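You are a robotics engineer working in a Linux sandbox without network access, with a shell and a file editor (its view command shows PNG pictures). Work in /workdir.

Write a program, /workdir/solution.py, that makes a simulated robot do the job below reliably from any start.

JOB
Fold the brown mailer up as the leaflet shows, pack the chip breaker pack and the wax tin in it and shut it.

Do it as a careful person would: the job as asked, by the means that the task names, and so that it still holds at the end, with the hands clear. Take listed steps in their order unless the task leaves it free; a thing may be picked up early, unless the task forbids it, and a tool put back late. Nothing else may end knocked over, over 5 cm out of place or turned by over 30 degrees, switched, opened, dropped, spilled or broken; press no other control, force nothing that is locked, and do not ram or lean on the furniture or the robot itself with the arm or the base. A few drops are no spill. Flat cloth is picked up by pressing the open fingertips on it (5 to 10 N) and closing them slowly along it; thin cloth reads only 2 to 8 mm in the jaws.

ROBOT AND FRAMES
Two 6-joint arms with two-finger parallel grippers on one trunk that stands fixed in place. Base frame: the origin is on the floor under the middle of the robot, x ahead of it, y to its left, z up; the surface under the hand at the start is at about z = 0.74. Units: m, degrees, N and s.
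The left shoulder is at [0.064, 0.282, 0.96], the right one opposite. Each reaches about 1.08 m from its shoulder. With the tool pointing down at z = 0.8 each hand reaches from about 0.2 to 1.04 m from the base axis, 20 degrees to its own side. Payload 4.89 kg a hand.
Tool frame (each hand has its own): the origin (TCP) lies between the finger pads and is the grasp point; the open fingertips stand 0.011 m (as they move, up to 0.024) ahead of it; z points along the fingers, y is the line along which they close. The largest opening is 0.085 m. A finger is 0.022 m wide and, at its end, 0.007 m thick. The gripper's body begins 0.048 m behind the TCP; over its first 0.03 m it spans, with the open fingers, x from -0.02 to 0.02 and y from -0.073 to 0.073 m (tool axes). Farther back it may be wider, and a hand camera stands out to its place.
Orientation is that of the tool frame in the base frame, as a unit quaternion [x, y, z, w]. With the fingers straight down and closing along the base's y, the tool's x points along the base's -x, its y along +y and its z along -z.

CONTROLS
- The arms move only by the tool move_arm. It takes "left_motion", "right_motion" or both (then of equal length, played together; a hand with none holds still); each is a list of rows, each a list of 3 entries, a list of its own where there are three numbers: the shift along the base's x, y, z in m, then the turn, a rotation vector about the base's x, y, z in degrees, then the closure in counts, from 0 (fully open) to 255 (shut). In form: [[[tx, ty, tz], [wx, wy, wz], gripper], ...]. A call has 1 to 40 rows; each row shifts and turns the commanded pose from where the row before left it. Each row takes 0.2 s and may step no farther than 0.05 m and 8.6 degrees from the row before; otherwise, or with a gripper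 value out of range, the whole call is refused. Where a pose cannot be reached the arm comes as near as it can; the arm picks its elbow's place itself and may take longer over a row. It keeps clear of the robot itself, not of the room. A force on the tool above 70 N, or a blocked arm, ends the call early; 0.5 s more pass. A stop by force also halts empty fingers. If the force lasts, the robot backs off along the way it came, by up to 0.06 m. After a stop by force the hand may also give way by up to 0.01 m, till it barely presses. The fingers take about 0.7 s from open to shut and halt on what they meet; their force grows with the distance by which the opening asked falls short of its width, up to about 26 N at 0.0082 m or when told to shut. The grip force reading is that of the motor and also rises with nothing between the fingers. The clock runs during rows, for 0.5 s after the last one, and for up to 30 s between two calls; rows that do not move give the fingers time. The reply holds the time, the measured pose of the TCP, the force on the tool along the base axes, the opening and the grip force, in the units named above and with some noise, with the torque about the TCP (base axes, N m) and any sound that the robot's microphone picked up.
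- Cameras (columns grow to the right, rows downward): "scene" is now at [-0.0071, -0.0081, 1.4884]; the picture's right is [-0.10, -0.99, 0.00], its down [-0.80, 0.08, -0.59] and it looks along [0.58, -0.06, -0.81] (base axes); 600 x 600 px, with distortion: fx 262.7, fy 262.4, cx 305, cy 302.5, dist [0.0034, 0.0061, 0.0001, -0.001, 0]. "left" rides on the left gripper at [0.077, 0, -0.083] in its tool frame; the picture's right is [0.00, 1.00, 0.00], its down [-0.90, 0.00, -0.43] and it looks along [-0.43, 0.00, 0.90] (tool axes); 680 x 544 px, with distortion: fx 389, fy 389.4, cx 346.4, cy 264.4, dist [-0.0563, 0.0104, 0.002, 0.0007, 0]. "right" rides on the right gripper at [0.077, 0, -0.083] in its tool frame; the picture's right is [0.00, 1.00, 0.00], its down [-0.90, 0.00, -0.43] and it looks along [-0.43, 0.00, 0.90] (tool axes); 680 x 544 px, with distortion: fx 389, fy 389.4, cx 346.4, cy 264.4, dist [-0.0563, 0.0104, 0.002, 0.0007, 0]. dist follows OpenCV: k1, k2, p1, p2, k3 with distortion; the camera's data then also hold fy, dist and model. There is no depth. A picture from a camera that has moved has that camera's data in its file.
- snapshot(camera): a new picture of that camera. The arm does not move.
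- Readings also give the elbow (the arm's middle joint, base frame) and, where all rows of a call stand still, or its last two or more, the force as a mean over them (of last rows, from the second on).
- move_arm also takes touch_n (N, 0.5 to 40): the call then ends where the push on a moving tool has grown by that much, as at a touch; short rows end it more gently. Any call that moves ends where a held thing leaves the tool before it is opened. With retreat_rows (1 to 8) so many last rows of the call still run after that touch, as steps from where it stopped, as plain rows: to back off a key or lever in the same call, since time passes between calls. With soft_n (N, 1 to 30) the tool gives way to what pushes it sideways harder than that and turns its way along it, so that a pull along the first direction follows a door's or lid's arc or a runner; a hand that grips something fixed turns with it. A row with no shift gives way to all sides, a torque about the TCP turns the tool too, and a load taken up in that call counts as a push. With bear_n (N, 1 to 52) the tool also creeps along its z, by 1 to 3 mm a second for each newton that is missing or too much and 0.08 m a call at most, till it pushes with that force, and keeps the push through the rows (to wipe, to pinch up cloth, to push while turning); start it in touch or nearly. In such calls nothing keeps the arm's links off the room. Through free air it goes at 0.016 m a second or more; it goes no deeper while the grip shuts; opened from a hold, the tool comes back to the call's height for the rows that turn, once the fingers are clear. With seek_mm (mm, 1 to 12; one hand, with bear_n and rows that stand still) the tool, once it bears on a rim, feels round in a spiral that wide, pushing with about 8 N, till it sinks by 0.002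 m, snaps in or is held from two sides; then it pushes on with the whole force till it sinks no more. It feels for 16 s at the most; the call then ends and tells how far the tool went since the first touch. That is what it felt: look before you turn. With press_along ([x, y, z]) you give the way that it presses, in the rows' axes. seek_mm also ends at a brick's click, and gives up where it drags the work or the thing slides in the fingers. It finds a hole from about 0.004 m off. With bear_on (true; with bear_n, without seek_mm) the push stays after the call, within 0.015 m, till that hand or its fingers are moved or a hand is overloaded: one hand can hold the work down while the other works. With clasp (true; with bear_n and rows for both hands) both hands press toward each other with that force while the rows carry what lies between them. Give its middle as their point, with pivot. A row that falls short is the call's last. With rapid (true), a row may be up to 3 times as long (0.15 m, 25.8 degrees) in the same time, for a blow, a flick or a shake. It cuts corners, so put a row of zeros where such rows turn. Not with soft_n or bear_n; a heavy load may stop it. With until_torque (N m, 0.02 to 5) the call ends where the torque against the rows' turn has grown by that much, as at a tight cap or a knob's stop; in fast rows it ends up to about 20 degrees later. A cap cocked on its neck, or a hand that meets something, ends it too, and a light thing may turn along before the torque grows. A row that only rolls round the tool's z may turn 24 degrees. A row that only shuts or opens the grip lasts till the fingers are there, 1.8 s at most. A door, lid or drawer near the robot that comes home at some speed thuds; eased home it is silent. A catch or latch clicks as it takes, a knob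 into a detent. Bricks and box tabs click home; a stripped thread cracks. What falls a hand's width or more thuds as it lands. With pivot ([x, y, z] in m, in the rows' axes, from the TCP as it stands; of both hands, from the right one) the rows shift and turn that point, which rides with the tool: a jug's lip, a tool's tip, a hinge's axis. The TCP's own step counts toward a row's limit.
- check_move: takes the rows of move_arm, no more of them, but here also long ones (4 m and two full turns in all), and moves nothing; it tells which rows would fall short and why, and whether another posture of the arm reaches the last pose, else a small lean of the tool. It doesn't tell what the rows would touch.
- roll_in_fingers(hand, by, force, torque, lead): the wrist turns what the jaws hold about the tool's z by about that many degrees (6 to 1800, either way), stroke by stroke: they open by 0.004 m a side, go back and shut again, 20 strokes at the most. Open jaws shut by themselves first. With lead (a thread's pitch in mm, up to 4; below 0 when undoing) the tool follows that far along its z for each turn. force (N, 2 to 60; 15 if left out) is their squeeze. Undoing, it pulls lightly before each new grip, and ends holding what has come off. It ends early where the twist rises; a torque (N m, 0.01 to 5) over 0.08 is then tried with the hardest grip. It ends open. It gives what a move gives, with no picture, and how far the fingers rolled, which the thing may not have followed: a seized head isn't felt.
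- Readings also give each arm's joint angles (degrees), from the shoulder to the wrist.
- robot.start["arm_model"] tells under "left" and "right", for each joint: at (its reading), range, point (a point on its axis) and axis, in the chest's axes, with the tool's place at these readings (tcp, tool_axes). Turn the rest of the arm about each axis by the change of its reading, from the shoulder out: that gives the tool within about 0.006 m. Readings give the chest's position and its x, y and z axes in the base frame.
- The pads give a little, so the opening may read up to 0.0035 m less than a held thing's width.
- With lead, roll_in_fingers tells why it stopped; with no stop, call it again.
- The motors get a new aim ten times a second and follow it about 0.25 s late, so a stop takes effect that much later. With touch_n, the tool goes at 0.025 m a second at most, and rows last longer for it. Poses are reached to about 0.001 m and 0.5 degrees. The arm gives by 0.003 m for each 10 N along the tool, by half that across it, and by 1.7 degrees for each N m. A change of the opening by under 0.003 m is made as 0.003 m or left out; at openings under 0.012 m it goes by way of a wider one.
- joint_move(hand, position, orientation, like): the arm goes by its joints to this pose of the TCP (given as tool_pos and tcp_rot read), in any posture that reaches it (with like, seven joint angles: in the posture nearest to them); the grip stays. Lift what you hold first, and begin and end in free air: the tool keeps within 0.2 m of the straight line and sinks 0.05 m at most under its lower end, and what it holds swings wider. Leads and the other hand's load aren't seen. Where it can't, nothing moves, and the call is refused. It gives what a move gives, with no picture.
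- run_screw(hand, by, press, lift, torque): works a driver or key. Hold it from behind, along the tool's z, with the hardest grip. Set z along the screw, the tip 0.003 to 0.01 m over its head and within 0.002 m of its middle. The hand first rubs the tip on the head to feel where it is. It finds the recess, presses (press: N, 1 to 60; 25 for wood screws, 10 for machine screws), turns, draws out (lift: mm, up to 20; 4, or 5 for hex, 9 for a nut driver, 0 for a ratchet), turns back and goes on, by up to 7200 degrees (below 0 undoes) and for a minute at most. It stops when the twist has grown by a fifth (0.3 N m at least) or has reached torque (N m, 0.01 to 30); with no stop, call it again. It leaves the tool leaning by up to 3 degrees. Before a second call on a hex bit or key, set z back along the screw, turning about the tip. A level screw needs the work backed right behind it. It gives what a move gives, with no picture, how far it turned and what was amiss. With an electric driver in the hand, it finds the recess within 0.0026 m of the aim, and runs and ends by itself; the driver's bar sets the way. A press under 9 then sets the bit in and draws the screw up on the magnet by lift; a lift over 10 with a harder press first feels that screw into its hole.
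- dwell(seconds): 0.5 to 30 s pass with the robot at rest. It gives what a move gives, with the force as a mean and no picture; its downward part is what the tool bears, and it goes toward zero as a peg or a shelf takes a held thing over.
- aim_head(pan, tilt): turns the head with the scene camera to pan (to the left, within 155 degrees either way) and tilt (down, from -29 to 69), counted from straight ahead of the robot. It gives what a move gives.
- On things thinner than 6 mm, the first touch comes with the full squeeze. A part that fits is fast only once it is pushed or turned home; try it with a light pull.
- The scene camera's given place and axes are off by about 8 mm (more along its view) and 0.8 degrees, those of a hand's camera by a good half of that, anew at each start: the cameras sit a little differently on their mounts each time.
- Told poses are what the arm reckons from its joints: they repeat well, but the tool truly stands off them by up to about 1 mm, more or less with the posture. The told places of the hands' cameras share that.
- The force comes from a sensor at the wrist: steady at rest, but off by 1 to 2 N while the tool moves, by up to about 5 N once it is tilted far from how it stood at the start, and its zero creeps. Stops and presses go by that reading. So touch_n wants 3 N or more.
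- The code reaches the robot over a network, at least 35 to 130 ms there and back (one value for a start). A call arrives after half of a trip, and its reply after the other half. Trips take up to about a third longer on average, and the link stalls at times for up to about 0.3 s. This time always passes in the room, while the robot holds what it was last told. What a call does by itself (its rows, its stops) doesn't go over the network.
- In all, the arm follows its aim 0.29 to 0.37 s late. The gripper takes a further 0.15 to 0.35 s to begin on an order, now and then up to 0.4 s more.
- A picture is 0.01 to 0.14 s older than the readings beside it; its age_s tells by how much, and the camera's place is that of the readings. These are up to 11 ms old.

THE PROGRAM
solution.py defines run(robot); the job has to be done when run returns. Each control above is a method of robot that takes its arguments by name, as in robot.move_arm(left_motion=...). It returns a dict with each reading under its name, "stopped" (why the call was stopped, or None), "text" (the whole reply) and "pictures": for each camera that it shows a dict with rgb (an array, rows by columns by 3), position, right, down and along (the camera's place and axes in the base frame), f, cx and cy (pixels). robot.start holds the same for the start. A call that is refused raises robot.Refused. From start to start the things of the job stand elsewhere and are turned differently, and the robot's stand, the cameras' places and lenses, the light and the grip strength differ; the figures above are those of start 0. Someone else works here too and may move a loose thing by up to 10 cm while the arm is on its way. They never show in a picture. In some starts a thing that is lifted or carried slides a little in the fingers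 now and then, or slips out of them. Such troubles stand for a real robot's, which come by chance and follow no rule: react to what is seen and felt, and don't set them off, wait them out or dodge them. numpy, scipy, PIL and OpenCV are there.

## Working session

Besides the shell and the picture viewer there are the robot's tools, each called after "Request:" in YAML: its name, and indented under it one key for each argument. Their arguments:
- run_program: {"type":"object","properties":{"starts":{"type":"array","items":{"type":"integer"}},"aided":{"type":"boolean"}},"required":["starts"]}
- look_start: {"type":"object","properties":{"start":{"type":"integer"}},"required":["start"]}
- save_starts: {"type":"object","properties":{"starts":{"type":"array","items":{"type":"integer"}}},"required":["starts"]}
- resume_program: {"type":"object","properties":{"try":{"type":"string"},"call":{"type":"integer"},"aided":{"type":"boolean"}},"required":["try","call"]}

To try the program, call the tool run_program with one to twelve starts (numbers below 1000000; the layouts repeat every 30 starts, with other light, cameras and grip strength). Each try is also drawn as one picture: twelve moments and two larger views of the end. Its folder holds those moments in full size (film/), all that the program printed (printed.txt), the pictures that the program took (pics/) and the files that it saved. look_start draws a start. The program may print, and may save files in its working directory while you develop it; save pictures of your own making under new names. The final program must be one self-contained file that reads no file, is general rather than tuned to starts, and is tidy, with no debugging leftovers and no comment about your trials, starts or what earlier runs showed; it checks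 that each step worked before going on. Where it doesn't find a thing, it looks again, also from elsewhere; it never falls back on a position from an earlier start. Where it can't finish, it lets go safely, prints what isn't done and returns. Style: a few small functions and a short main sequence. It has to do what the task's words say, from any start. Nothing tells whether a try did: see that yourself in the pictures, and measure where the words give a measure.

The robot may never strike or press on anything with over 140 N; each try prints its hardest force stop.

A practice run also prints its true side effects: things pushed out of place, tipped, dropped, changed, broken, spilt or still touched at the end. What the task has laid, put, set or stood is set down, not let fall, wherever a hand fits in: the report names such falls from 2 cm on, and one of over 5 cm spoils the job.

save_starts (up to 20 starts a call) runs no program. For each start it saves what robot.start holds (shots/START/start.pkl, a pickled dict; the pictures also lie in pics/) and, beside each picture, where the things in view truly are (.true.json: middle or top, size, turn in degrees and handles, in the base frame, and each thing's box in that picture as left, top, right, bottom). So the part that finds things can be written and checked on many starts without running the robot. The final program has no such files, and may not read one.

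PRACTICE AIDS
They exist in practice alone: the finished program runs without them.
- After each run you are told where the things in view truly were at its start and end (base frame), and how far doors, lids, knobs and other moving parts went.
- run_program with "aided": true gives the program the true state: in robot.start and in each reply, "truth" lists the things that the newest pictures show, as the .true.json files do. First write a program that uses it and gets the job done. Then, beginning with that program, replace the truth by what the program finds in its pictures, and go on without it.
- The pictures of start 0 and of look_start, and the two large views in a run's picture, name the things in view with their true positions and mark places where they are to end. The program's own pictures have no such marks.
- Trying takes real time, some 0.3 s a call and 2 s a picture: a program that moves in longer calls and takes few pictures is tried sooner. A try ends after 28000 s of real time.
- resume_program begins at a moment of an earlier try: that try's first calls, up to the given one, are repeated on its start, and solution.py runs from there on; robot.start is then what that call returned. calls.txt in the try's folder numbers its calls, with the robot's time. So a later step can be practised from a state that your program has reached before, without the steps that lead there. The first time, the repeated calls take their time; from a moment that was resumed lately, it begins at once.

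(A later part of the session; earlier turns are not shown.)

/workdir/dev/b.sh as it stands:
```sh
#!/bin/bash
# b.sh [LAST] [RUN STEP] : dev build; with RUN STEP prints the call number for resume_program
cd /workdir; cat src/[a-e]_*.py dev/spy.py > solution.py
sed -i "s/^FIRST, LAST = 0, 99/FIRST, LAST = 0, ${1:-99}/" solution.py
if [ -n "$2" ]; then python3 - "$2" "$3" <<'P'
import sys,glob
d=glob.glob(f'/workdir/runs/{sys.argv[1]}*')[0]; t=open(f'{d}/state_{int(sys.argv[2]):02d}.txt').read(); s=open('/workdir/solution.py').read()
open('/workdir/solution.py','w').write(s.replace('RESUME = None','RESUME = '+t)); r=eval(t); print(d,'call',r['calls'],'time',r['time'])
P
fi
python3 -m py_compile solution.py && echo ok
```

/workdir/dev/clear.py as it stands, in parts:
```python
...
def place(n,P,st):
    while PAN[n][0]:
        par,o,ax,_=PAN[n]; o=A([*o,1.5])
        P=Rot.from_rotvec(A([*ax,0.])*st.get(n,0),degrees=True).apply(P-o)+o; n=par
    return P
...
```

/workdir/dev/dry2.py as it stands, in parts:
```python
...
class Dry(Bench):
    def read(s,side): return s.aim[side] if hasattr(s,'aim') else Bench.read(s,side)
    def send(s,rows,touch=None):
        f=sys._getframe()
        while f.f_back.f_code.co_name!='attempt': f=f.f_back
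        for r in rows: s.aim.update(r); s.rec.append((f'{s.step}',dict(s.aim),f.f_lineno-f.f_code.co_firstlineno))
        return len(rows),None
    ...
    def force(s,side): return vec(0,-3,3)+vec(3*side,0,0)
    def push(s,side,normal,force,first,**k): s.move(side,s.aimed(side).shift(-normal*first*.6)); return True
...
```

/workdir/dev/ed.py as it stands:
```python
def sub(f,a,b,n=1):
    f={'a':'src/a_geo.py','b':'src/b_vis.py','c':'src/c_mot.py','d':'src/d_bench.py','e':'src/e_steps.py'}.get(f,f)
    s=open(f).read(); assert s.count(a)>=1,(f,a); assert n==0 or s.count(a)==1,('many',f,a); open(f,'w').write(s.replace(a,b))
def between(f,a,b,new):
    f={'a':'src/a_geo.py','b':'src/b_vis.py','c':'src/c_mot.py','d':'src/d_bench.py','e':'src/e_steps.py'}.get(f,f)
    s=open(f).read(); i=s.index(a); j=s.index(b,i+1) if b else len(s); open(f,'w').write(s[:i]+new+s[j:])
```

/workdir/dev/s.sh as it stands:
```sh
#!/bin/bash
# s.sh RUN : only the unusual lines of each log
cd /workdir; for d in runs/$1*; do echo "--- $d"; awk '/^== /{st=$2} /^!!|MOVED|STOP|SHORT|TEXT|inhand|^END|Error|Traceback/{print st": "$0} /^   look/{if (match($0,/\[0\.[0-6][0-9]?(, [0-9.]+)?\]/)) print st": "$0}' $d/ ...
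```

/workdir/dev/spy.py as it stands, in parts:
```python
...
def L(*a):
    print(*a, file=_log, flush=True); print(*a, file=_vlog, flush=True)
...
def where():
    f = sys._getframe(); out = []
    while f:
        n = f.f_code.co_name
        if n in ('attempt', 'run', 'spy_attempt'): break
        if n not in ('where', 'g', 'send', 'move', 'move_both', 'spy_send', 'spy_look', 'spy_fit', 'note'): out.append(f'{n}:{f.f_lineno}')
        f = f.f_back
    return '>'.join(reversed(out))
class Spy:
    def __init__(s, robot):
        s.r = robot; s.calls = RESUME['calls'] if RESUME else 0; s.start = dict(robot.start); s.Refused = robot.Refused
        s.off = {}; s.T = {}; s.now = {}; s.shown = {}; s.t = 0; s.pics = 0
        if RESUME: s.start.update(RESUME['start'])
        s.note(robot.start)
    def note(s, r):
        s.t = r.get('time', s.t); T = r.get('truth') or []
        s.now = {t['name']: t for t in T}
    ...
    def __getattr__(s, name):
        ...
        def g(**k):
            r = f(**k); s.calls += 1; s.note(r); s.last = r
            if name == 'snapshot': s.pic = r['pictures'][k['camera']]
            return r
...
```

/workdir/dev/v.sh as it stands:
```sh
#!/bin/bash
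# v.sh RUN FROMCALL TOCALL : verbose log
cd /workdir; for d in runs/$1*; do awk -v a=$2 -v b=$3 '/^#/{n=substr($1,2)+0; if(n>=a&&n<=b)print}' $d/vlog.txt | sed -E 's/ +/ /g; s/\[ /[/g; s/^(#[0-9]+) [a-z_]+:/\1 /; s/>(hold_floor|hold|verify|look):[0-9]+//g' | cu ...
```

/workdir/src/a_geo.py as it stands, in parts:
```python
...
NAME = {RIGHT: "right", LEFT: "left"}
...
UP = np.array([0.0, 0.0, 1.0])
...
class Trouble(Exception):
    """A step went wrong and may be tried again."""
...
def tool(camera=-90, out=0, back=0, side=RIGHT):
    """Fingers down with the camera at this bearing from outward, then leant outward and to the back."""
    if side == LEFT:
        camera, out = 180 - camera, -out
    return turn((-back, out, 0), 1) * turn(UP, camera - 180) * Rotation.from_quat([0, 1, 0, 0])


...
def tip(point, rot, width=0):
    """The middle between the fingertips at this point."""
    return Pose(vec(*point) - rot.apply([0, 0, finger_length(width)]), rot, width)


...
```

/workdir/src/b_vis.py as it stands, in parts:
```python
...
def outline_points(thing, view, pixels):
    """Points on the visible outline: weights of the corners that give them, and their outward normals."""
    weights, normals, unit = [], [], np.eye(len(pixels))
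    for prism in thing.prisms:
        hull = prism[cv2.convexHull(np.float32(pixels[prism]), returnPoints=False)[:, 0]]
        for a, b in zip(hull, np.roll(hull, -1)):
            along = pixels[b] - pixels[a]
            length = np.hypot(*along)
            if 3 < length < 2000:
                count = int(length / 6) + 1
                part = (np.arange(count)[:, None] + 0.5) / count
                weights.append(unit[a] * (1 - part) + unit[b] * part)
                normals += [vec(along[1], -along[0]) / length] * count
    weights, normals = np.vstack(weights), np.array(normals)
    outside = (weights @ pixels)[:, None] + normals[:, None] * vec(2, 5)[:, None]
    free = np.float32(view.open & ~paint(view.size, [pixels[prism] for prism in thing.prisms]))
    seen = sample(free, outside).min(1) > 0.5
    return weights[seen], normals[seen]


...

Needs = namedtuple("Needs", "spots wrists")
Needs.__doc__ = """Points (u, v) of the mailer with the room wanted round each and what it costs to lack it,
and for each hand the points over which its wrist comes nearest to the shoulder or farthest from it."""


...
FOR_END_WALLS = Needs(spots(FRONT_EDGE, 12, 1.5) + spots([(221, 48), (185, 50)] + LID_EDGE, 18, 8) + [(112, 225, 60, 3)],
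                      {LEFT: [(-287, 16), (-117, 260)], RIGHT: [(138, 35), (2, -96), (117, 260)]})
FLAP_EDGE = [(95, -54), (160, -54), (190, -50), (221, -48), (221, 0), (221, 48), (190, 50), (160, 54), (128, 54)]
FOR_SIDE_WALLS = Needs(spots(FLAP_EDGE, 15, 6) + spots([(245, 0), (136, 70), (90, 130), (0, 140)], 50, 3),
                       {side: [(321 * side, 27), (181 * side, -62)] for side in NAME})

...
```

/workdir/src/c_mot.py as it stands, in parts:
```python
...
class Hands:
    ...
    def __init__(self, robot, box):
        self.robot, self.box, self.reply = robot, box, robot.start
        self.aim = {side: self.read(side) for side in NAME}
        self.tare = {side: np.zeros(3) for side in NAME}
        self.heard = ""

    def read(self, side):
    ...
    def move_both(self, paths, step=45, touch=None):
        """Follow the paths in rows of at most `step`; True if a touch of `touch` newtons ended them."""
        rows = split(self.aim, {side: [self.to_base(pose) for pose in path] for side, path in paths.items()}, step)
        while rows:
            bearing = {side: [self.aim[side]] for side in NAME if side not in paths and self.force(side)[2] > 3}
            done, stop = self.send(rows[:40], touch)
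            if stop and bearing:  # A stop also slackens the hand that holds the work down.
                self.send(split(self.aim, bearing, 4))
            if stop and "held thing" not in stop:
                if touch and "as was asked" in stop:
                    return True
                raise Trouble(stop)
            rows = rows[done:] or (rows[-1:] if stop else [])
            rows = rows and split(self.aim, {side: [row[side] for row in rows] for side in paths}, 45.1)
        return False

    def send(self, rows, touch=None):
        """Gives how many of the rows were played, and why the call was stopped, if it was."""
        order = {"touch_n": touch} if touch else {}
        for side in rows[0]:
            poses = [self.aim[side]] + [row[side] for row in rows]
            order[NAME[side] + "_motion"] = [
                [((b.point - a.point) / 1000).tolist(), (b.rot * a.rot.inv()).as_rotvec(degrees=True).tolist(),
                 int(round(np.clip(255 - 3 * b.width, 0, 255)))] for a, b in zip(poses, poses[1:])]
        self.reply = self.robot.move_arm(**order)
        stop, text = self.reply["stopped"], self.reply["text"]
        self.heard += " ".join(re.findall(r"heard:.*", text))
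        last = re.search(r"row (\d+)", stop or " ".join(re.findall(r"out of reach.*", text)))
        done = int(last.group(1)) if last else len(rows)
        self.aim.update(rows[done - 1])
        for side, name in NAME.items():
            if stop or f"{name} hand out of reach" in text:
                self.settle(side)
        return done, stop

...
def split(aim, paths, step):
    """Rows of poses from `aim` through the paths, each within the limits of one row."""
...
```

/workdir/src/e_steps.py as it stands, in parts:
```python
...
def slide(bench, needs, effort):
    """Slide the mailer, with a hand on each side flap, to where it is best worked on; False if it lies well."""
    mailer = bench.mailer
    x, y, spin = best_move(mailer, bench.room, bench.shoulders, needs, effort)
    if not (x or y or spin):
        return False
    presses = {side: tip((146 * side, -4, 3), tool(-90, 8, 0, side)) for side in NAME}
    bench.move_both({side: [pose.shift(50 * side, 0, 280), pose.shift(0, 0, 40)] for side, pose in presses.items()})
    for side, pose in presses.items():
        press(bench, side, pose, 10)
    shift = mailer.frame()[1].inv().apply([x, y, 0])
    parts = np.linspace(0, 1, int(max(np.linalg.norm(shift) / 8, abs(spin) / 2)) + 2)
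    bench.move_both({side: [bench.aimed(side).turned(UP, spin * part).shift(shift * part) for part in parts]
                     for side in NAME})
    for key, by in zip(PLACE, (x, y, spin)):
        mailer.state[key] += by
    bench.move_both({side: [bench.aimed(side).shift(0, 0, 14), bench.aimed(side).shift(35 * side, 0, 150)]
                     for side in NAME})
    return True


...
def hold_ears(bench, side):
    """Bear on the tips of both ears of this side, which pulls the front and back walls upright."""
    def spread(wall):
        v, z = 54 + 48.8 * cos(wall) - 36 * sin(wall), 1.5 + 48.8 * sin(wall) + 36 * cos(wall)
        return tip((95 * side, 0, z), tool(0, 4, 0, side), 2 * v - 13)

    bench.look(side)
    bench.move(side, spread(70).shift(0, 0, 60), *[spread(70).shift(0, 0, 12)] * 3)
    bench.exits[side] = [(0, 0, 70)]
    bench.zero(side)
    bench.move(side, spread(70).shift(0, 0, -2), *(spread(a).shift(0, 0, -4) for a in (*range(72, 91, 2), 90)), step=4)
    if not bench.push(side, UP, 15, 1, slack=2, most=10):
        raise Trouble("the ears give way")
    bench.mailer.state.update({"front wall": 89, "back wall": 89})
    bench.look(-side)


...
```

```bash
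cd /workdir && rm -f runs/046_start1[18]/vlog.txt && for s in 11 18; do head -20 runs/046_start$s/log.txt > /tmp/l && mv /tmp/l runs/046_start$s/log.txt; done; cat > /tmp/e1.py <<'P'
exec(open('/workdir/dev/ed.py').read())
between('c','        while rows:\n','    def send(','''        for _ in range(len(rows) // 40 + 8):
            bearing = {side: [self.aim[side]] for side in NAME if side not in paths and self.force(side)[2] > 3}
            done, stop = self.send(rows[:40], touch)
            if stop and bearing:  # A stop also slackens the hand that holds the work down.
                self.send(split(self.aim, bearing, 4)[:40])
            if stop and "held thing" not in stop:
                if touch and "as was asked" in stop:
                    return True
                raise Trouble(stop)
            rows = rows[done:] or (rows[-1:] if stop else [])
            if not rows:
                return False
            rows = split(self.aim, {side: [row[side] for row in rows] for side in paths}, 45.1)
        raise Trouble("the arm does not get there")

''')
sub('c','        self.heard = ""\n','')
sub('c','''        self.heard += " ".join(re.findall(r"heard:.*", text))\n''','')
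sub('b','''Needs = namedtuple("Needs", "spots wrists")
Needs.__doc__ = """Points (u, v) of the mailer with the room wanted round each and what it costs to lack it,
and for each hand the points over which its wrist comes nearest to the shoulder or farthest from it."""
''','''class Needs(namedtuple("Needs", "spots wrists handle")):
    """What a stage of the folding asks of the mailer's place.

    spots: points (u, v), each with the room wanted round it and what it costs to lack that room.
    wrists: for each hand, the points over which its wrist comes nearest to the shoulder or farthest from it.
    handle: where the right hand presses to slide the mailer; the left hand mirrors it.
    """
''')
sub('b','RIGHT: [(138, 35), (2, -96), (117, 260)]})','RIGHT: [(138, 35), (2, -96), (117, 260)]}, (118, 82))')
sub('b','(181 * side, -62)] for side in NAME})','(181 * side, -62)] for side in NAME}, (146, -4))')
sub('b','if 3 < length < 2000:','if 1 < length < 2000:')
sub('b','''    weights, normals = np.vstack(weights), np.array(normals)
''','''    if not weights:
        return [], []
    weights, normals = np.vstack(weights), np.array(normals)
''')
sub('e','''    """Slide the mailer, with a hand on each side flap, to where it is best worked on; False if it lies well."""
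    mailer = bench.mailer
''','''    """Slide the mailer, with a hand on each side of it, to where it is best worked on; False if it lies well."""
    mailer, (u, v) = bench.mailer, needs.handle
''')
sub('e','tip((146 * side, -4, 3), tool(-90, 8, 0, side))','tip((u * side, v, 3), tool(-90, u / 3 - 38, 0, side))')
sub('e','''    if not bench.push(side, UP, 15, 1, slack=2, most=10):
''','''    bench.push(side, UP, 13, 1, slack=1.5, most=5)
    if bench.force(side)[2] < 6:
''')
sub('dev/spy.py','''            r = f(**k); s.calls += 1;''','''            if s.calls > 900 or _time.time() - _T0 > 4200: L('WATCHDOG', where()); raise Watchdog()
            r = f(**k); s.calls += 1;''')
sub('dev/spy.py','class Spy:','_T0 = _time.time()\nclass Watchdog(Exception): pass\nclass Spy:')
P
python3 /tmp/e1.py; dev/v.sh 046_start9 177 192 | cut -c1-220; dev/v.sh 046_start1/ 165 190 | grep hold_ears | cut -c1-220
```

```text
#178 932>hold_ears:892 r [95.2 0.3 71. ] F[-0.1 0.6 -0.2] w60.8 
#179 932>hold_ears:895 r [94.7 0.4 49. ] F[-1.2 -0.9 6.9] w22.7 bacwal=87 frowal=85 lid=-4 Rwin=-1
#180 932>hold_ears:896>push:544 r [94.5 0.7 48.7] F[0.1 -1.2 9. ] w22.7 
#181 932>hold_ears:896>push:544 r [94.4 0.6 48.4] F[0.7 -0.7 10.6] w22.7 
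#182 932>hold_ears:896>push:544 r [94.2 0.5 47.4] F[0.8 -0.8 11.4] w24.1 bacwal=89 frowal=87 lid=-7
#183 932>hold_ears:896>push:544 r [94.2 0.6 46.9] F[-0.8 -0.7 12. ] w24.5 
#184 932>hold_ears:896>push:544 r [94.1 0.8 45.9] F[-0.5 -0.8 12.6] w24.8 bacwal=91 frowal=89 lid=-10
#185 932>hold_ears:896>push:544 r [94.2 1.2 45.2] F[-0.2 -0.9 12.6] w25.2 
#186 932>hold_ears:896>push:544 r [94. 1. 43.9] F[1.3 -0.4 11.7] w25.2 frowal=92
#187 932>hold_ears:896>push:544 r [94.1 1.2 43.7] F[-0.4 -0.7 12.5] w25.6 
#188 642 r [94.2 1.2 43.6] F[-0.3 -0.4 12.6] w25.6 l [-200.2 9.9 278.7] F[-0.1 -0.5 -0.9] w0.0 
#189 642 r [200.3 10.6 280.3] F[-0. -0.2 0.4] w0.0 lid=-1
#190 932>hold_ears:891>view_from:594 r [200.3 10.7 280.2] F[-0.2 -0. 0. ] w0.0 
#192 932>hold_ears:892 r [95. -0.5 71.6] F[0.6 0.1 0. ] w61.2 bacwal=78 frowal=79awk: fatal: cannot open file `runs/046_start1/calls.txt/vlog.txt' for reading: Not a directory
awk: fatal: cannot open file `runs/046_start1/film/vlog.txt' for reading: No such file or directory
awk: fatal: cannot open file `runs/046_start1/film.png/vlog.txt' for reading: Not a directory
awk: fatal: cannot open file `runs/046_start1/log.txt/vlog.txt' for reading: Not a directory
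awk: fatal: cannot open file `runs/046_start1/look_039.pkl/vlog.txt' for reading: Not a directory
awk: fatal: cannot open file `runs/046_start1/look_057.pkl/vlog.txt' for reading: Not a directory
awk: fatal: cannot open file `runs/046_start1/look_074.pkl/vlog.txt' for reading: Not a directory
awk: fatal: cannot open file `runs/046_start1/look_083.pkl/vlog.txt' for reading: Not a directory
awk: fatal: cannot open file `runs/046_start1/look_090.pkl/vlog.txt' for reading: Not a directory
awk: fatal: cannot open file `runs/046_start1/look_098.pkl/vlog.txt' for reading: Not a directory
awk: fatal: cannot open file `runs/046_start1/look_105.pkl/vlog.txt' for reading: Not a directory
awk: fatal: cannot open file `runs/046_start1/look_109.pkl/vlog.txt' for reading: Not a directory
awk: fatal: cannot open file `runs/046_start1/look_117.pkl/vlog.txt' for reading: Not a directory
awk: fatal: cannot open file `runs/046_start1/look_128.pkl/vlog.txt' for reading: Not a directory
awk: fatal: cannot open file `runs/046_start1/look_136.pkl/vlog.txt' for reading: Not a directory
awk: fatal: cannot open file `runs/046_start1/look_147.pkl/vlog.txt' for reading: Not a directory
awk: fatal: cannot open file `runs/046_start1/look_155.pkl/vlog.txt' for reading: Not a directory
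awk: fatal: cannot open file `runs/046_start1/look_168.pkl/vlog.txt' for reading: Not a directory
awk: fatal: cannot open file `runs/046_start1/look_172.pkl/vlog.txt' for reading: Not a directory
awk: fatal: cannot open file `runs/046_start1/look_180.pkl/vlog.txt' for reading: Not a directory
awk: fatal: cannot open file `runs/046_start1/look_199.pkl/vlog.txt' for reading: Not a directory
awk: fatal: cannot open file `runs/046_start1/look_207.pkl/vlog.txt' for reading: Not a directory
awk: fatal: cannot open file `runs/046_start1/look_220.pkl/vlog.txt' for reading: Not a directory
awk: fatal: cannot open file `runs/046_start1/look_228.pkl/vlog.txt' for reading: Not a directory
awk: fatal: cannot open file `runs/046_start1/look_247.pkl/vlog.txt' for reading: Not a directory
awk: fatal: cannot open file `runs/046_start1/look_253.pkl/vlog.txt' for reading: Not a directory
awk: fatal: cannot open file `runs/046_start1/look_259.pkl/vlog.txt' for reading: Not a directory
awk: fatal: cannot open file `runs/046_start1/look_278.pkl/vlog.txt' for reading: Not a directory
awk: fatal: cannot open file `runs/046_start1/look_284.pkl/vlog.txt' for reading: Not a directory
awk: fatal: cannot open file `runs/046_start1/look_290.pkl/vlog.txt' for reading: Not a directory
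awk: fatal: cannot open file `runs/046_start1/look_308.pkl/vlog.txt' for reading: Not a directory
awk: fatal: cannot open file `runs/046_start1/look_315.pkl/vlog.txt' for reading: Not a directory
awk: fatal: cannot open file `runs/046_start1/look_322.pkl/vlog.txt' for reading: Not a directory
awk: fatal: cannot open file `runs/046_start1/look_329.pkl/vlog.txt' for reading: Not a directory
awk: fatal: cannot open file `runs/046_start1/look_336.pkl/vlog.txt' for reading: Not a directory
awk: fatal: cannot open file `runs/046_start1/look_340.pkl/vlog.txt' for reading: Not a directory
awk: fatal: cannot open file `runs/046_start1/look_347.pkl/vlog.txt' for reading: Not a directory
awk: fatal: cannot open file `runs/046_start1/look_356.pkl/vlog.txt' for reading: Not a directory
awk: fatal: cannot open file `runs/046_start1/look_361.pkl/vlog.txt' for reading: Not a directory
awk: fatal: cannot open file `runs/046_start1/look_368.pkl/vlog.txt' for reading: Not a directory
awk: fatal: cannot open file `runs/046_start1/look_379.pkl/vlog.txt' for reading: Not a directory
awk: fatal: cannot open file `runs/046_start1/pics/vlog.txt' for reading: No such file or directory
awk: fatal: cannot open file `runs/046_start1/printed.txt/vlog.txt' for reading: Not a directory
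awk: fatal: cannot open file `runs/046_start1/solution.py/vlog.txt' for reading: Not a directory
awk: fatal: cannot open file `runs/046_start1/state_00.txt/vlog.txt' for reading: Not a directory
awk: fatal: cannot open file `runs/046_start1/state_01.txt/vlog.txt' for reading: Not a directory
awk: fatal: cannot open file `runs/046_start1/state_02.txt/vlog.txt' for reading: Not a directory
awk: fatal: cannot open file `runs/046_start1/state_03.txt/vlog.txt' for reading: Not a directory
awk: fatal: cannot open file `runs/046_start1/state_04.txt/vlog.txt' for reading: Not a directory
awk: fatal: cannot open file `runs/046_start1/state_05.txt/vlog.txt' for reading: Not a directory
awk: fatal: cannot open file `runs/046_start1/state_06.txt/vlog.txt' for reading: Not a directory
awk: fatal: cannot open file `runs/046_start1/state_07.txt/vlog.txt' for reading: Not a directory
awk: fatal: cannot open file `runs/046_start1/state_08.txt/vlog.txt' for reading: Not a directory
awk: fatal: cannot open file `runs/046_start1/state_09.txt/vlog.txt' for reading: Not a directory
awk: fatal: cannot open file `runs/046_start1/state_10.txt/vlog.txt' for reading: Not a directory
awk: fatal: cannot open file `runs/046_start1/state_11.txt/vlog.txt' for reading: Not a directory
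awk: fatal: cannot open file `runs/046_start1/state_12.txt/vlog.txt' for reading: Not a directory
awk: fatal: cannot open file `runs/046_start1/state_13.txt/vlog.txt' for reading: Not a directory
awk: fatal: cannot open file `runs/046_start1/state_14.txt/vlog.txt' for reading: Not a directory
awk: fatal: cannot open file `runs/046_start1/state_15.txt/vlog.txt' for reading: Not a directory
awk: fatal: cannot open file `runs/046_start1/state_16.txt/vlog.txt' for reading: Not a directory
awk: fatal: cannot open file `runs/046_start1/state_17.txt/vlog.txt' for reading: Not a directory
awk: fatal: cannot open file `runs/046_start1/state_18.txt/vlog.txt' for reading: Not a directory
awk: fatal: cannot open file `runs/046_start1/state_19.txt/vlog.txt' for reading: Not a directory
awk: fatal: cannot open file `runs/046_start1/view_002.pkl/vlog.txt' for reading: Not a directory
awk: fatal: cannot open file `runs/046_start1/view_002.png/vlog.txt' for reading: Not a directory
awk: fatal: cannot open file `runs/046_start1/view_013.pkl/vlog.txt' for reading: Not a directory
awk: fatal: cannot open file `runs/046_start1/view_013.png/vlog.txt' for reading: Not a directory
awk: fatal: cannot open file `runs/046_start1/view_017.pkl/vlog.txt' for reading: Not a directory
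awk: fatal: cannot open file `runs/046_start1/view_017.png/vlog.txt' for reading: Not a directory
awk: fatal: cannot open file `runs/046_start1/view_018.pkl/vlog.txt' for reading: Not a directory
awk: fatal: cannot open file `runs/046_start1/view_018.png/vlog.txt' for reading: Not a directory
awk: fatal: cannot open file `runs/046_start1/view_020.pkl/vlog.txt' for reading: Not a directory
awk: fatal: cannot open file `runs/046_start1/view_020.png/vlog.txt' for reading: Not a directory
awk: fatal: cannot open file `runs/046_start1/view_021.pkl/vlog.txt' for reading: Not a directory
awk: fatal: cannot open file `runs/046_start1/view_021.png/vlog.txt' for reading: Not a directory
awk: fatal: cannot open file `runs/046_start1/view_023.pkl/vlog.txt' for reading: Not a directory
awk: fatal: cannot open file `runs/046_start1/view_023.png/vlog.txt' for reading: Not a directory
awk: fatal: cannot open file `runs/046_start1/view_024.pkl/vlog.txt' for reading: Not a directory
awk: fatal: cannot open file `runs/046_start1/view_024.png/vlog.txt' for reading: Not a directory
awk: fatal: cannot open file `runs/046_start1/view_028.pkl/vlog.txt' for reading: Not a directory
awk: fatal: cannot open file `runs/046_start1/view_028.png/vlog.txt' for reading: Not a directory
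awk: fatal: cannot open file `runs/046_start1/view_030.pkl/vlog.txt' for reading: Not a directory
awk: fatal: cannot open file `runs/046_start1/view_030.png/vlog.txt' for reading: Not a directory
awk: fatal: cannot open file `runs/046_start1/view_039.pkl/vlog.txt' for reading: Not a directory
awk: fatal: cannot open file `runs/046_start1/view_039.png/vlog.txt' for reading: Not a directory
awk: fatal: cannot open file `runs/046_start1/view_057.pkl/vlog.txt' for reading: Not a directory
awk: fatal: cannot open file `runs/046_start1/view_057.png/vlog.txt' for reading: Not a directory
awk: fatal: cannot open file `runs/046_start1/view_074.pkl/vlog.txt' for reading: Not a directory
awk: fatal: cannot open file `runs/046_start1/view_074.png/vlog.txt' for reading: Not a directory
awk: fatal: cannot open file `runs/046_start1/view_083.pkl/vlog.txt' for reading: Not a directory
awk: fatal: cannot open file `runs/046_start1/view_083.png/vlog.txt' for reading: Not a directory
awk: fatal: cannot open file `runs/046_start1/view_090.pkl/vlog.txt' for reading: Not a directory
awk: fatal: cannot open file `runs/046_start1/view_090.png/vlog.txt' for reading: Not a directory
awk: fatal: cannot open file `runs/046_start1/view_098.pkl/vlog.txt' for reading: Not a directory
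awk: fatal: cannot open file `runs/046_start1/view_098.png/vlog.txt' for reading: Not a directory
awk: fatal: cannot open file `runs/046_start1/view_105.pkl/vlog.txt' for reading: Not a directory
awk: fatal: cannot open file `runs/046_start1/view_105.png/vlog.txt' for reading: Not a directory
awk: fatal: cannot open file `runs/046_start1/view_109.pkl/vlog.txt' for reading: Not a directory
awk: fatal: cannot open file `runs/046_start1/view_109.png/vlog.txt' for reading: Not a directory
awk: fatal: cannot open file `runs/046_start1/view_117.pkl/vlog.txt' for reading: Not a directory
awk: fatal: cannot open file `runs/046_start1/view_117.png/vlog.txt' for reading: Not a directory
awk: fatal: cannot open file `runs/046_start1/view_128.pkl/vlog.txt' for reading: Not a directory
awk: fatal: cannot open file `runs/046_start1/view_128.png/vlog.txt' for reading: Not a directory
awk: fatal: cannot open file `runs/046_start1/view_136.pkl/vlog.txt' for reading: Not a directory
awk: fatal: cannot open file `runs/046_start1/view_136.png/vlog.txt' for reading: Not a directory
awk: fatal: cannot open file `runs/046_start1/view_147.pkl/vlog.txt' for reading: Not a directory
awk: fatal: cannot open file `runs/046_start1/view_147.png/vlog.txt' for reading: Not a directory
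awk: fatal: cannot open file `runs/046_start1/view_155.pkl/vlog.txt' for reading: Not a directory
awk: fatal: cannot open file `runs/046_start1/view_155.png/vlog.txt' for reading: Not a directory
awk: fatal: cannot open file `runs/046_start1/view_168.pkl/vlog.txt' for reading: Not a directory
awk: fatal: cannot open file `runs/046_start1/view_168.png/vlog.txt' for reading: Not a directory
awk: fatal: cannot open file `runs/046_start1/view_172.pkl/vlog.txt' for reading: Not a directory
awk: fatal: cannot open file `runs/046_start1/view_172.png/vlog.txt' for reading: Not a directory
awk: fatal: cannot open file `runs/046_start1/view_180.pkl/vlog.txt' for reading: Not a directory
awk: fatal: cannot open file `runs/046_start1/view_180.png/vlog.txt' for reading: Not a directory
awk: fatal: cannot open file `runs/046_start1/view_199.pkl/vlog.txt' for reading: Not a directory
awk: fatal: cannot open file `runs/046_start1/view_199.png/vlog.txt' for reading: Not a directory
awk: fatal: cannot open file `runs/046_start1/view_207.pkl/vlog.txt' for reading: Not a directory
awk: fatal: cannot open file `runs/046_start1/view_207.png/vlog.txt' for reading: Not a directory
awk: fatal: cannot open file `runs/046_start1/view_220.pkl/vlog.txt' for reading: Not a directory
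awk: fatal: cannot open file `runs/046_start1/view_220.png/vlog.txt' for reading: Not a directory
awk: fatal: cannot open file `runs/046_start1/view_228.pkl/vlog.txt' for reading: Not a directory
awk: fatal: cannot open file `runs/046_start1/view_228.png/vlog.txt' for reading: Not a directory
awk: fatal: cannot open file `runs/046_start1/view_247.pkl/vlog.txt' for reading: Not a directory
awk: fatal: cannot open file `runs/046_start1/view_247.png/vlog.txt' for reading: Not a directory
awk: fatal: cannot open file `runs/046_start1/view_251.pkl/vlog.txt' for reading: Not a directory
awk: fatal: cannot open file `runs/046_start1/view_251.png/vlog.txt' for reading: Not a directory
awk: fatal: cannot open file `runs/046_start1/view_253.pkl/vlog.txt' for reading: Not a directory
awk: fatal: cannot open file `runs/046_start1/view_253.png/vlog.txt' for reading: Not a directory
awk: fatal: cannot open file `runs/046_start1/view_259.pkl/vlog.txt' for reading: Not a directory
awk: fatal: cannot open file `runs/046_start1/view_259.png/vlog.txt' for reading: Not a directory
awk: fatal: cannot open file `runs/046_start1/view_262.pkl/vlog.txt' for reading: Not a directory
awk: fatal: cannot open file `runs/046_start1/view_262.png/vlog.txt' for reading: Not a directory
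awk: fatal: cannot open file `runs/046_start1/view_264.pkl/vlog.txt' for reading: Not a directory
awk: fatal: cannot open file `runs/046_start1/view_264.png/vlog.txt' for reading: Not a directory
awk: fatal: cannot open file `runs/046_start1/view_278.pkl/vlog.txt' for reading: Not a directory
awk: fatal: cannot open file `runs/046_start1/view_278.png/vlog.txt' for reading: Not a directory
awk: fatal: cannot open file `runs/046_start1/view_282.pkl/vlog.txt' for reading: Not a directory
awk: fatal: cannot open file `runs/046_start1/view_282.png/vlog.txt' for reading: Not a directory
awk: fatal: cannot open file `runs/046_start1/view_284.pkl/vlog.txt' for reading: Not a directory
awk: fatal: cannot open file `runs/046_start1/view_284.png/vlog.txt' for reading: Not a directory
awk: fatal: cannot open file `runs/046_start1/view_290.pkl/vlog.txt' for reading: Not a directory
awk: fatal: cannot open file `runs/046_start1/view_290.png/vlog.txt' for reading: Not a directory
awk: fatal: cannot open file `runs/046_start1/view_293.pkl/vlog.txt' for reading: Not a directory
awk: fatal: cannot open file `runs/046_start1/view_293.png/vlog.txt' for reading: Not a directory
awk: fatal: cannot open file `runs/046_start1/view_295.pkl/vlog.txt' for reading: Not a directory
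awk: fatal: cannot open file `runs/046_start1/view_295.png/vlog.txt' for reading: Not a directory
awk: fatal: cannot open file `runs/046_start1/view_308.pkl/vlog.txt' for reading: Not a directory
awk: fatal: cannot open file `runs/046_start1/view_308.png/vlog.txt' for reading: Not a directory
awk: fatal: cannot open file `runs/046_start1/view_315.pkl/vlog.txt' for reading: Not a directory
awk: fatal: cannot open file `runs/046_start1/view_315.png/vlog.txt' for reading: Not a directory
awk: fatal: cannot open file `runs/046_start1/view_322.pkl/vlog.txt' for reading: Not a directory
awk: fatal: cannot open file `runs/046_start1/view_322.png/vlog.txt' for reading: Not a directory
awk: fatal: cannot open file `runs/046_start1/view_329.pkl/vlog.txt' for reading: Not a directory
awk: fatal: cannot open file `runs/046_start1/view_329.png/vlog.txt' for reading: Not a directory
awk: fatal: cannot open file `runs/046_start1/view_336.pkl/vlog.txt' for reading: Not a directory
awk: fatal: cannot open file `runs/046_start1/view_336.png/vlog.txt' for reading: Not a directory
awk: fatal: cannot open file `runs/046_start1/view_340.pkl/vlog.txt' for reading: Not a directory
awk: fatal: cannot open file `runs/046_start1/view_340.png/vlog.txt' for reading: Not a directory
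awk: fatal: cannot open file `runs/046_start1/view_347.pkl/vlog.txt' for reading: Not a directory
awk: fatal: cannot open file `runs/046_start1/view_347.png/vlog.txt' for reading: Not a directory
awk: fatal: cannot open file `runs/046_start1/view_356.pkl/vlog.txt' for reading: Not a directory
awk: fatal: cannot open file `runs/046_start1/view_356.png/vlog.txt' for reading: Not a directory
awk: fatal: cannot open file `runs/046_start1/view_361.pkl/vlog.txt' for reading: Not a directory
awk: fatal: cannot open file `runs/046_start1/view_361.png/vlog.txt' for reading: Not a directory
awk: fatal: cannot open file `runs/046_start1/view_368.pkl/vlog.txt' for reading: Not a directory
awk: fatal: cannot open file `runs/046_start1/view_368.png/vlog.txt' for reading: Not a directory
awk: fatal: cannot open file `runs/046_start1/view_379.pkl/vlog.txt' for reading: Not a directory
awk: fatal: cannot open file `runs/046_start1/view_379.png/vlog.txt' for reading: Not a directory
awk: fatal: cannot open file `runs/046_start1/vlog.txt/vlog.txt' for reading: Not a directory
```

```bash
cd /workdir && for f in s l v; do sed -i 's#for d in runs/$1\*; do#G="runs/$1*"; [ -d runs/$1 ] \&\& G=runs/$1; for d in $G; do [ -f $d/log.txt ] || continue;#' dev/$f.sh; done; cat > /tmp/e1.py <<'P'
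exec(open('/workdir/dev/ed.py').read())
sub('b','(118, 82))','(118, 82, 3))'); sub('b','(146, -4))','(146, -4, 8))')
sub('b','handle: where the right hand presses to slide the mailer; the left hand mirrors it.','handle: where (u, v) and with what lean the right hand presses to slide the mailer; the left one mirrors it.')
sub('e','mailer, (u, v) = bench','mailer, (u, v, lean) = bench'); sub('e','u / 3 - 38','lean')
P
python3 /tmp/e1.py; dev/b.sh; dev/s.sh 046_start1; python3 dev/v4.py
```

```text
ok
--- runs/046_start1
14: inhand #268 chip breaker pack [ 1.8 -0.4 19. ] tilt 0
15: inhand #299 wax tin [ 1.8 0. 17. ] tilt 0
15: inhand #302 chip breaker pack [ 6.8 -0. 46.2] tilt 0
15: inhand #303 chip breaker pack [ 7.1 -0.1 33.1] tilt 0
19: STOP #371 row 25 (right hand): the held thing left the tool shut_lid:1142
19: !! The mailer is folded, packed and shut.
19: END #382 t=856 bacwal=91 frowal=89 Lbacear=91 Lfroear=91 Linnwal=90 Loutwal=90 Lwaltop=90 Lwin=96 lid=91 Rbacear=90 Rfroear=90 Rinnwal=87 Routwal=90 Rwaltop=92 Rwin=96 tuc=88
0  =551,-8,-103 e123 591,2,-115 e142 P-287,249,81 T197,125 | 1  412,-29,-85 e151 =412,-29,-85 e153 P-212,200,72 T198,206
2  405,-4,-89 e151 =405,-4,-89 e152 P-265,177,-65 T250,158 | 3  =436,-90,-101 e144 446,-70,-89 e153 P-335,96,23 T255,117
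4  =357,10,-108 e147 437,120,-141 e156 P-172,-99,80 T243,229 | 5  375,117,-92 e157 405,77,-95 e157 P-350,48,-14 T145,158
6  =466,53,-73 e155 456,53,-91 e150 P-340,146,58 T303,77 | 7  =371,-17,-100 e147 391,-17,-88 e155 P-309,77,24 T260,125
8  493,-16,-90 e137 =493,-16,-90 e143 P-301,195,79 T319,72 | 9  =559,63,-118 e121 609,13,-97 e128 P-137,284,-37 T253,-95
10  572,-39,-89 e125 =572,-39,-89 e134 P-307,177,73 T259,183 | 11  335,-61,-93 e153 405,-71,-78 e155 P-278,135,-83 T271,206
12  385,76,-93 e153 415,36,-90 e154 P-269,127,-28 T305,129 | 13  406,110,-93 e151 446,100,-93 e154 P-227,157,79 T320,95
14  402,-97,-86 e148 442,-87,-89 e154 P-395,62,-27 T208,178 | 15  =400,-5,-88 e152 =400,-5,-88 e153 P-208,168,11 T349,-69
16  =367,21,-93 e154 407,-19,-87 e153 P-235,138,8 T201,148 | 17  347,-25,-97 e152 397,5,-91 e153 P-288,132,-59 T293,37
18  364,88,-98 e154 404,48,-98 e154 P-334,101,-65 T216,109 | 19  459,3,-93 e141 =459,3,-93 e146 P-316,79,6 T264,228
20  353,-6,-96 e153 403,-6,-90 e153 P-353,68,65 T217,127 | 21  =471,57,-78 e152 =471,57,-78 e152 P-205,238,48 T432,37
22  459,-73,-89 e139 =459,-73,-89 e151 P-261,148,36 T227,222 | 23  389,50,-90 e155 409,30,-90 e155 P-239,210,-59 T348,223
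24  410,195,-90 e152 480,195,-93 e152 P-227,166,45 T334,119 | 25  393,-30,-90 e150 =393,-30,-90 e157 P-314,136,11 T275,175
26  =463,83,-86 e147 =463,83,-86 e153 P-238,178,24 T396,66 | 27  587,2,-96 e120 =587,2,-96 e131 P-182,291,39 T256,-140
28  608,-101,-77 e126 588,-111,-95 e137 P-313,218,87 T90,-153 | 29  457,-38,-89 e142 =457,-38,-89 e149 P-254,136,40 T294,98
```

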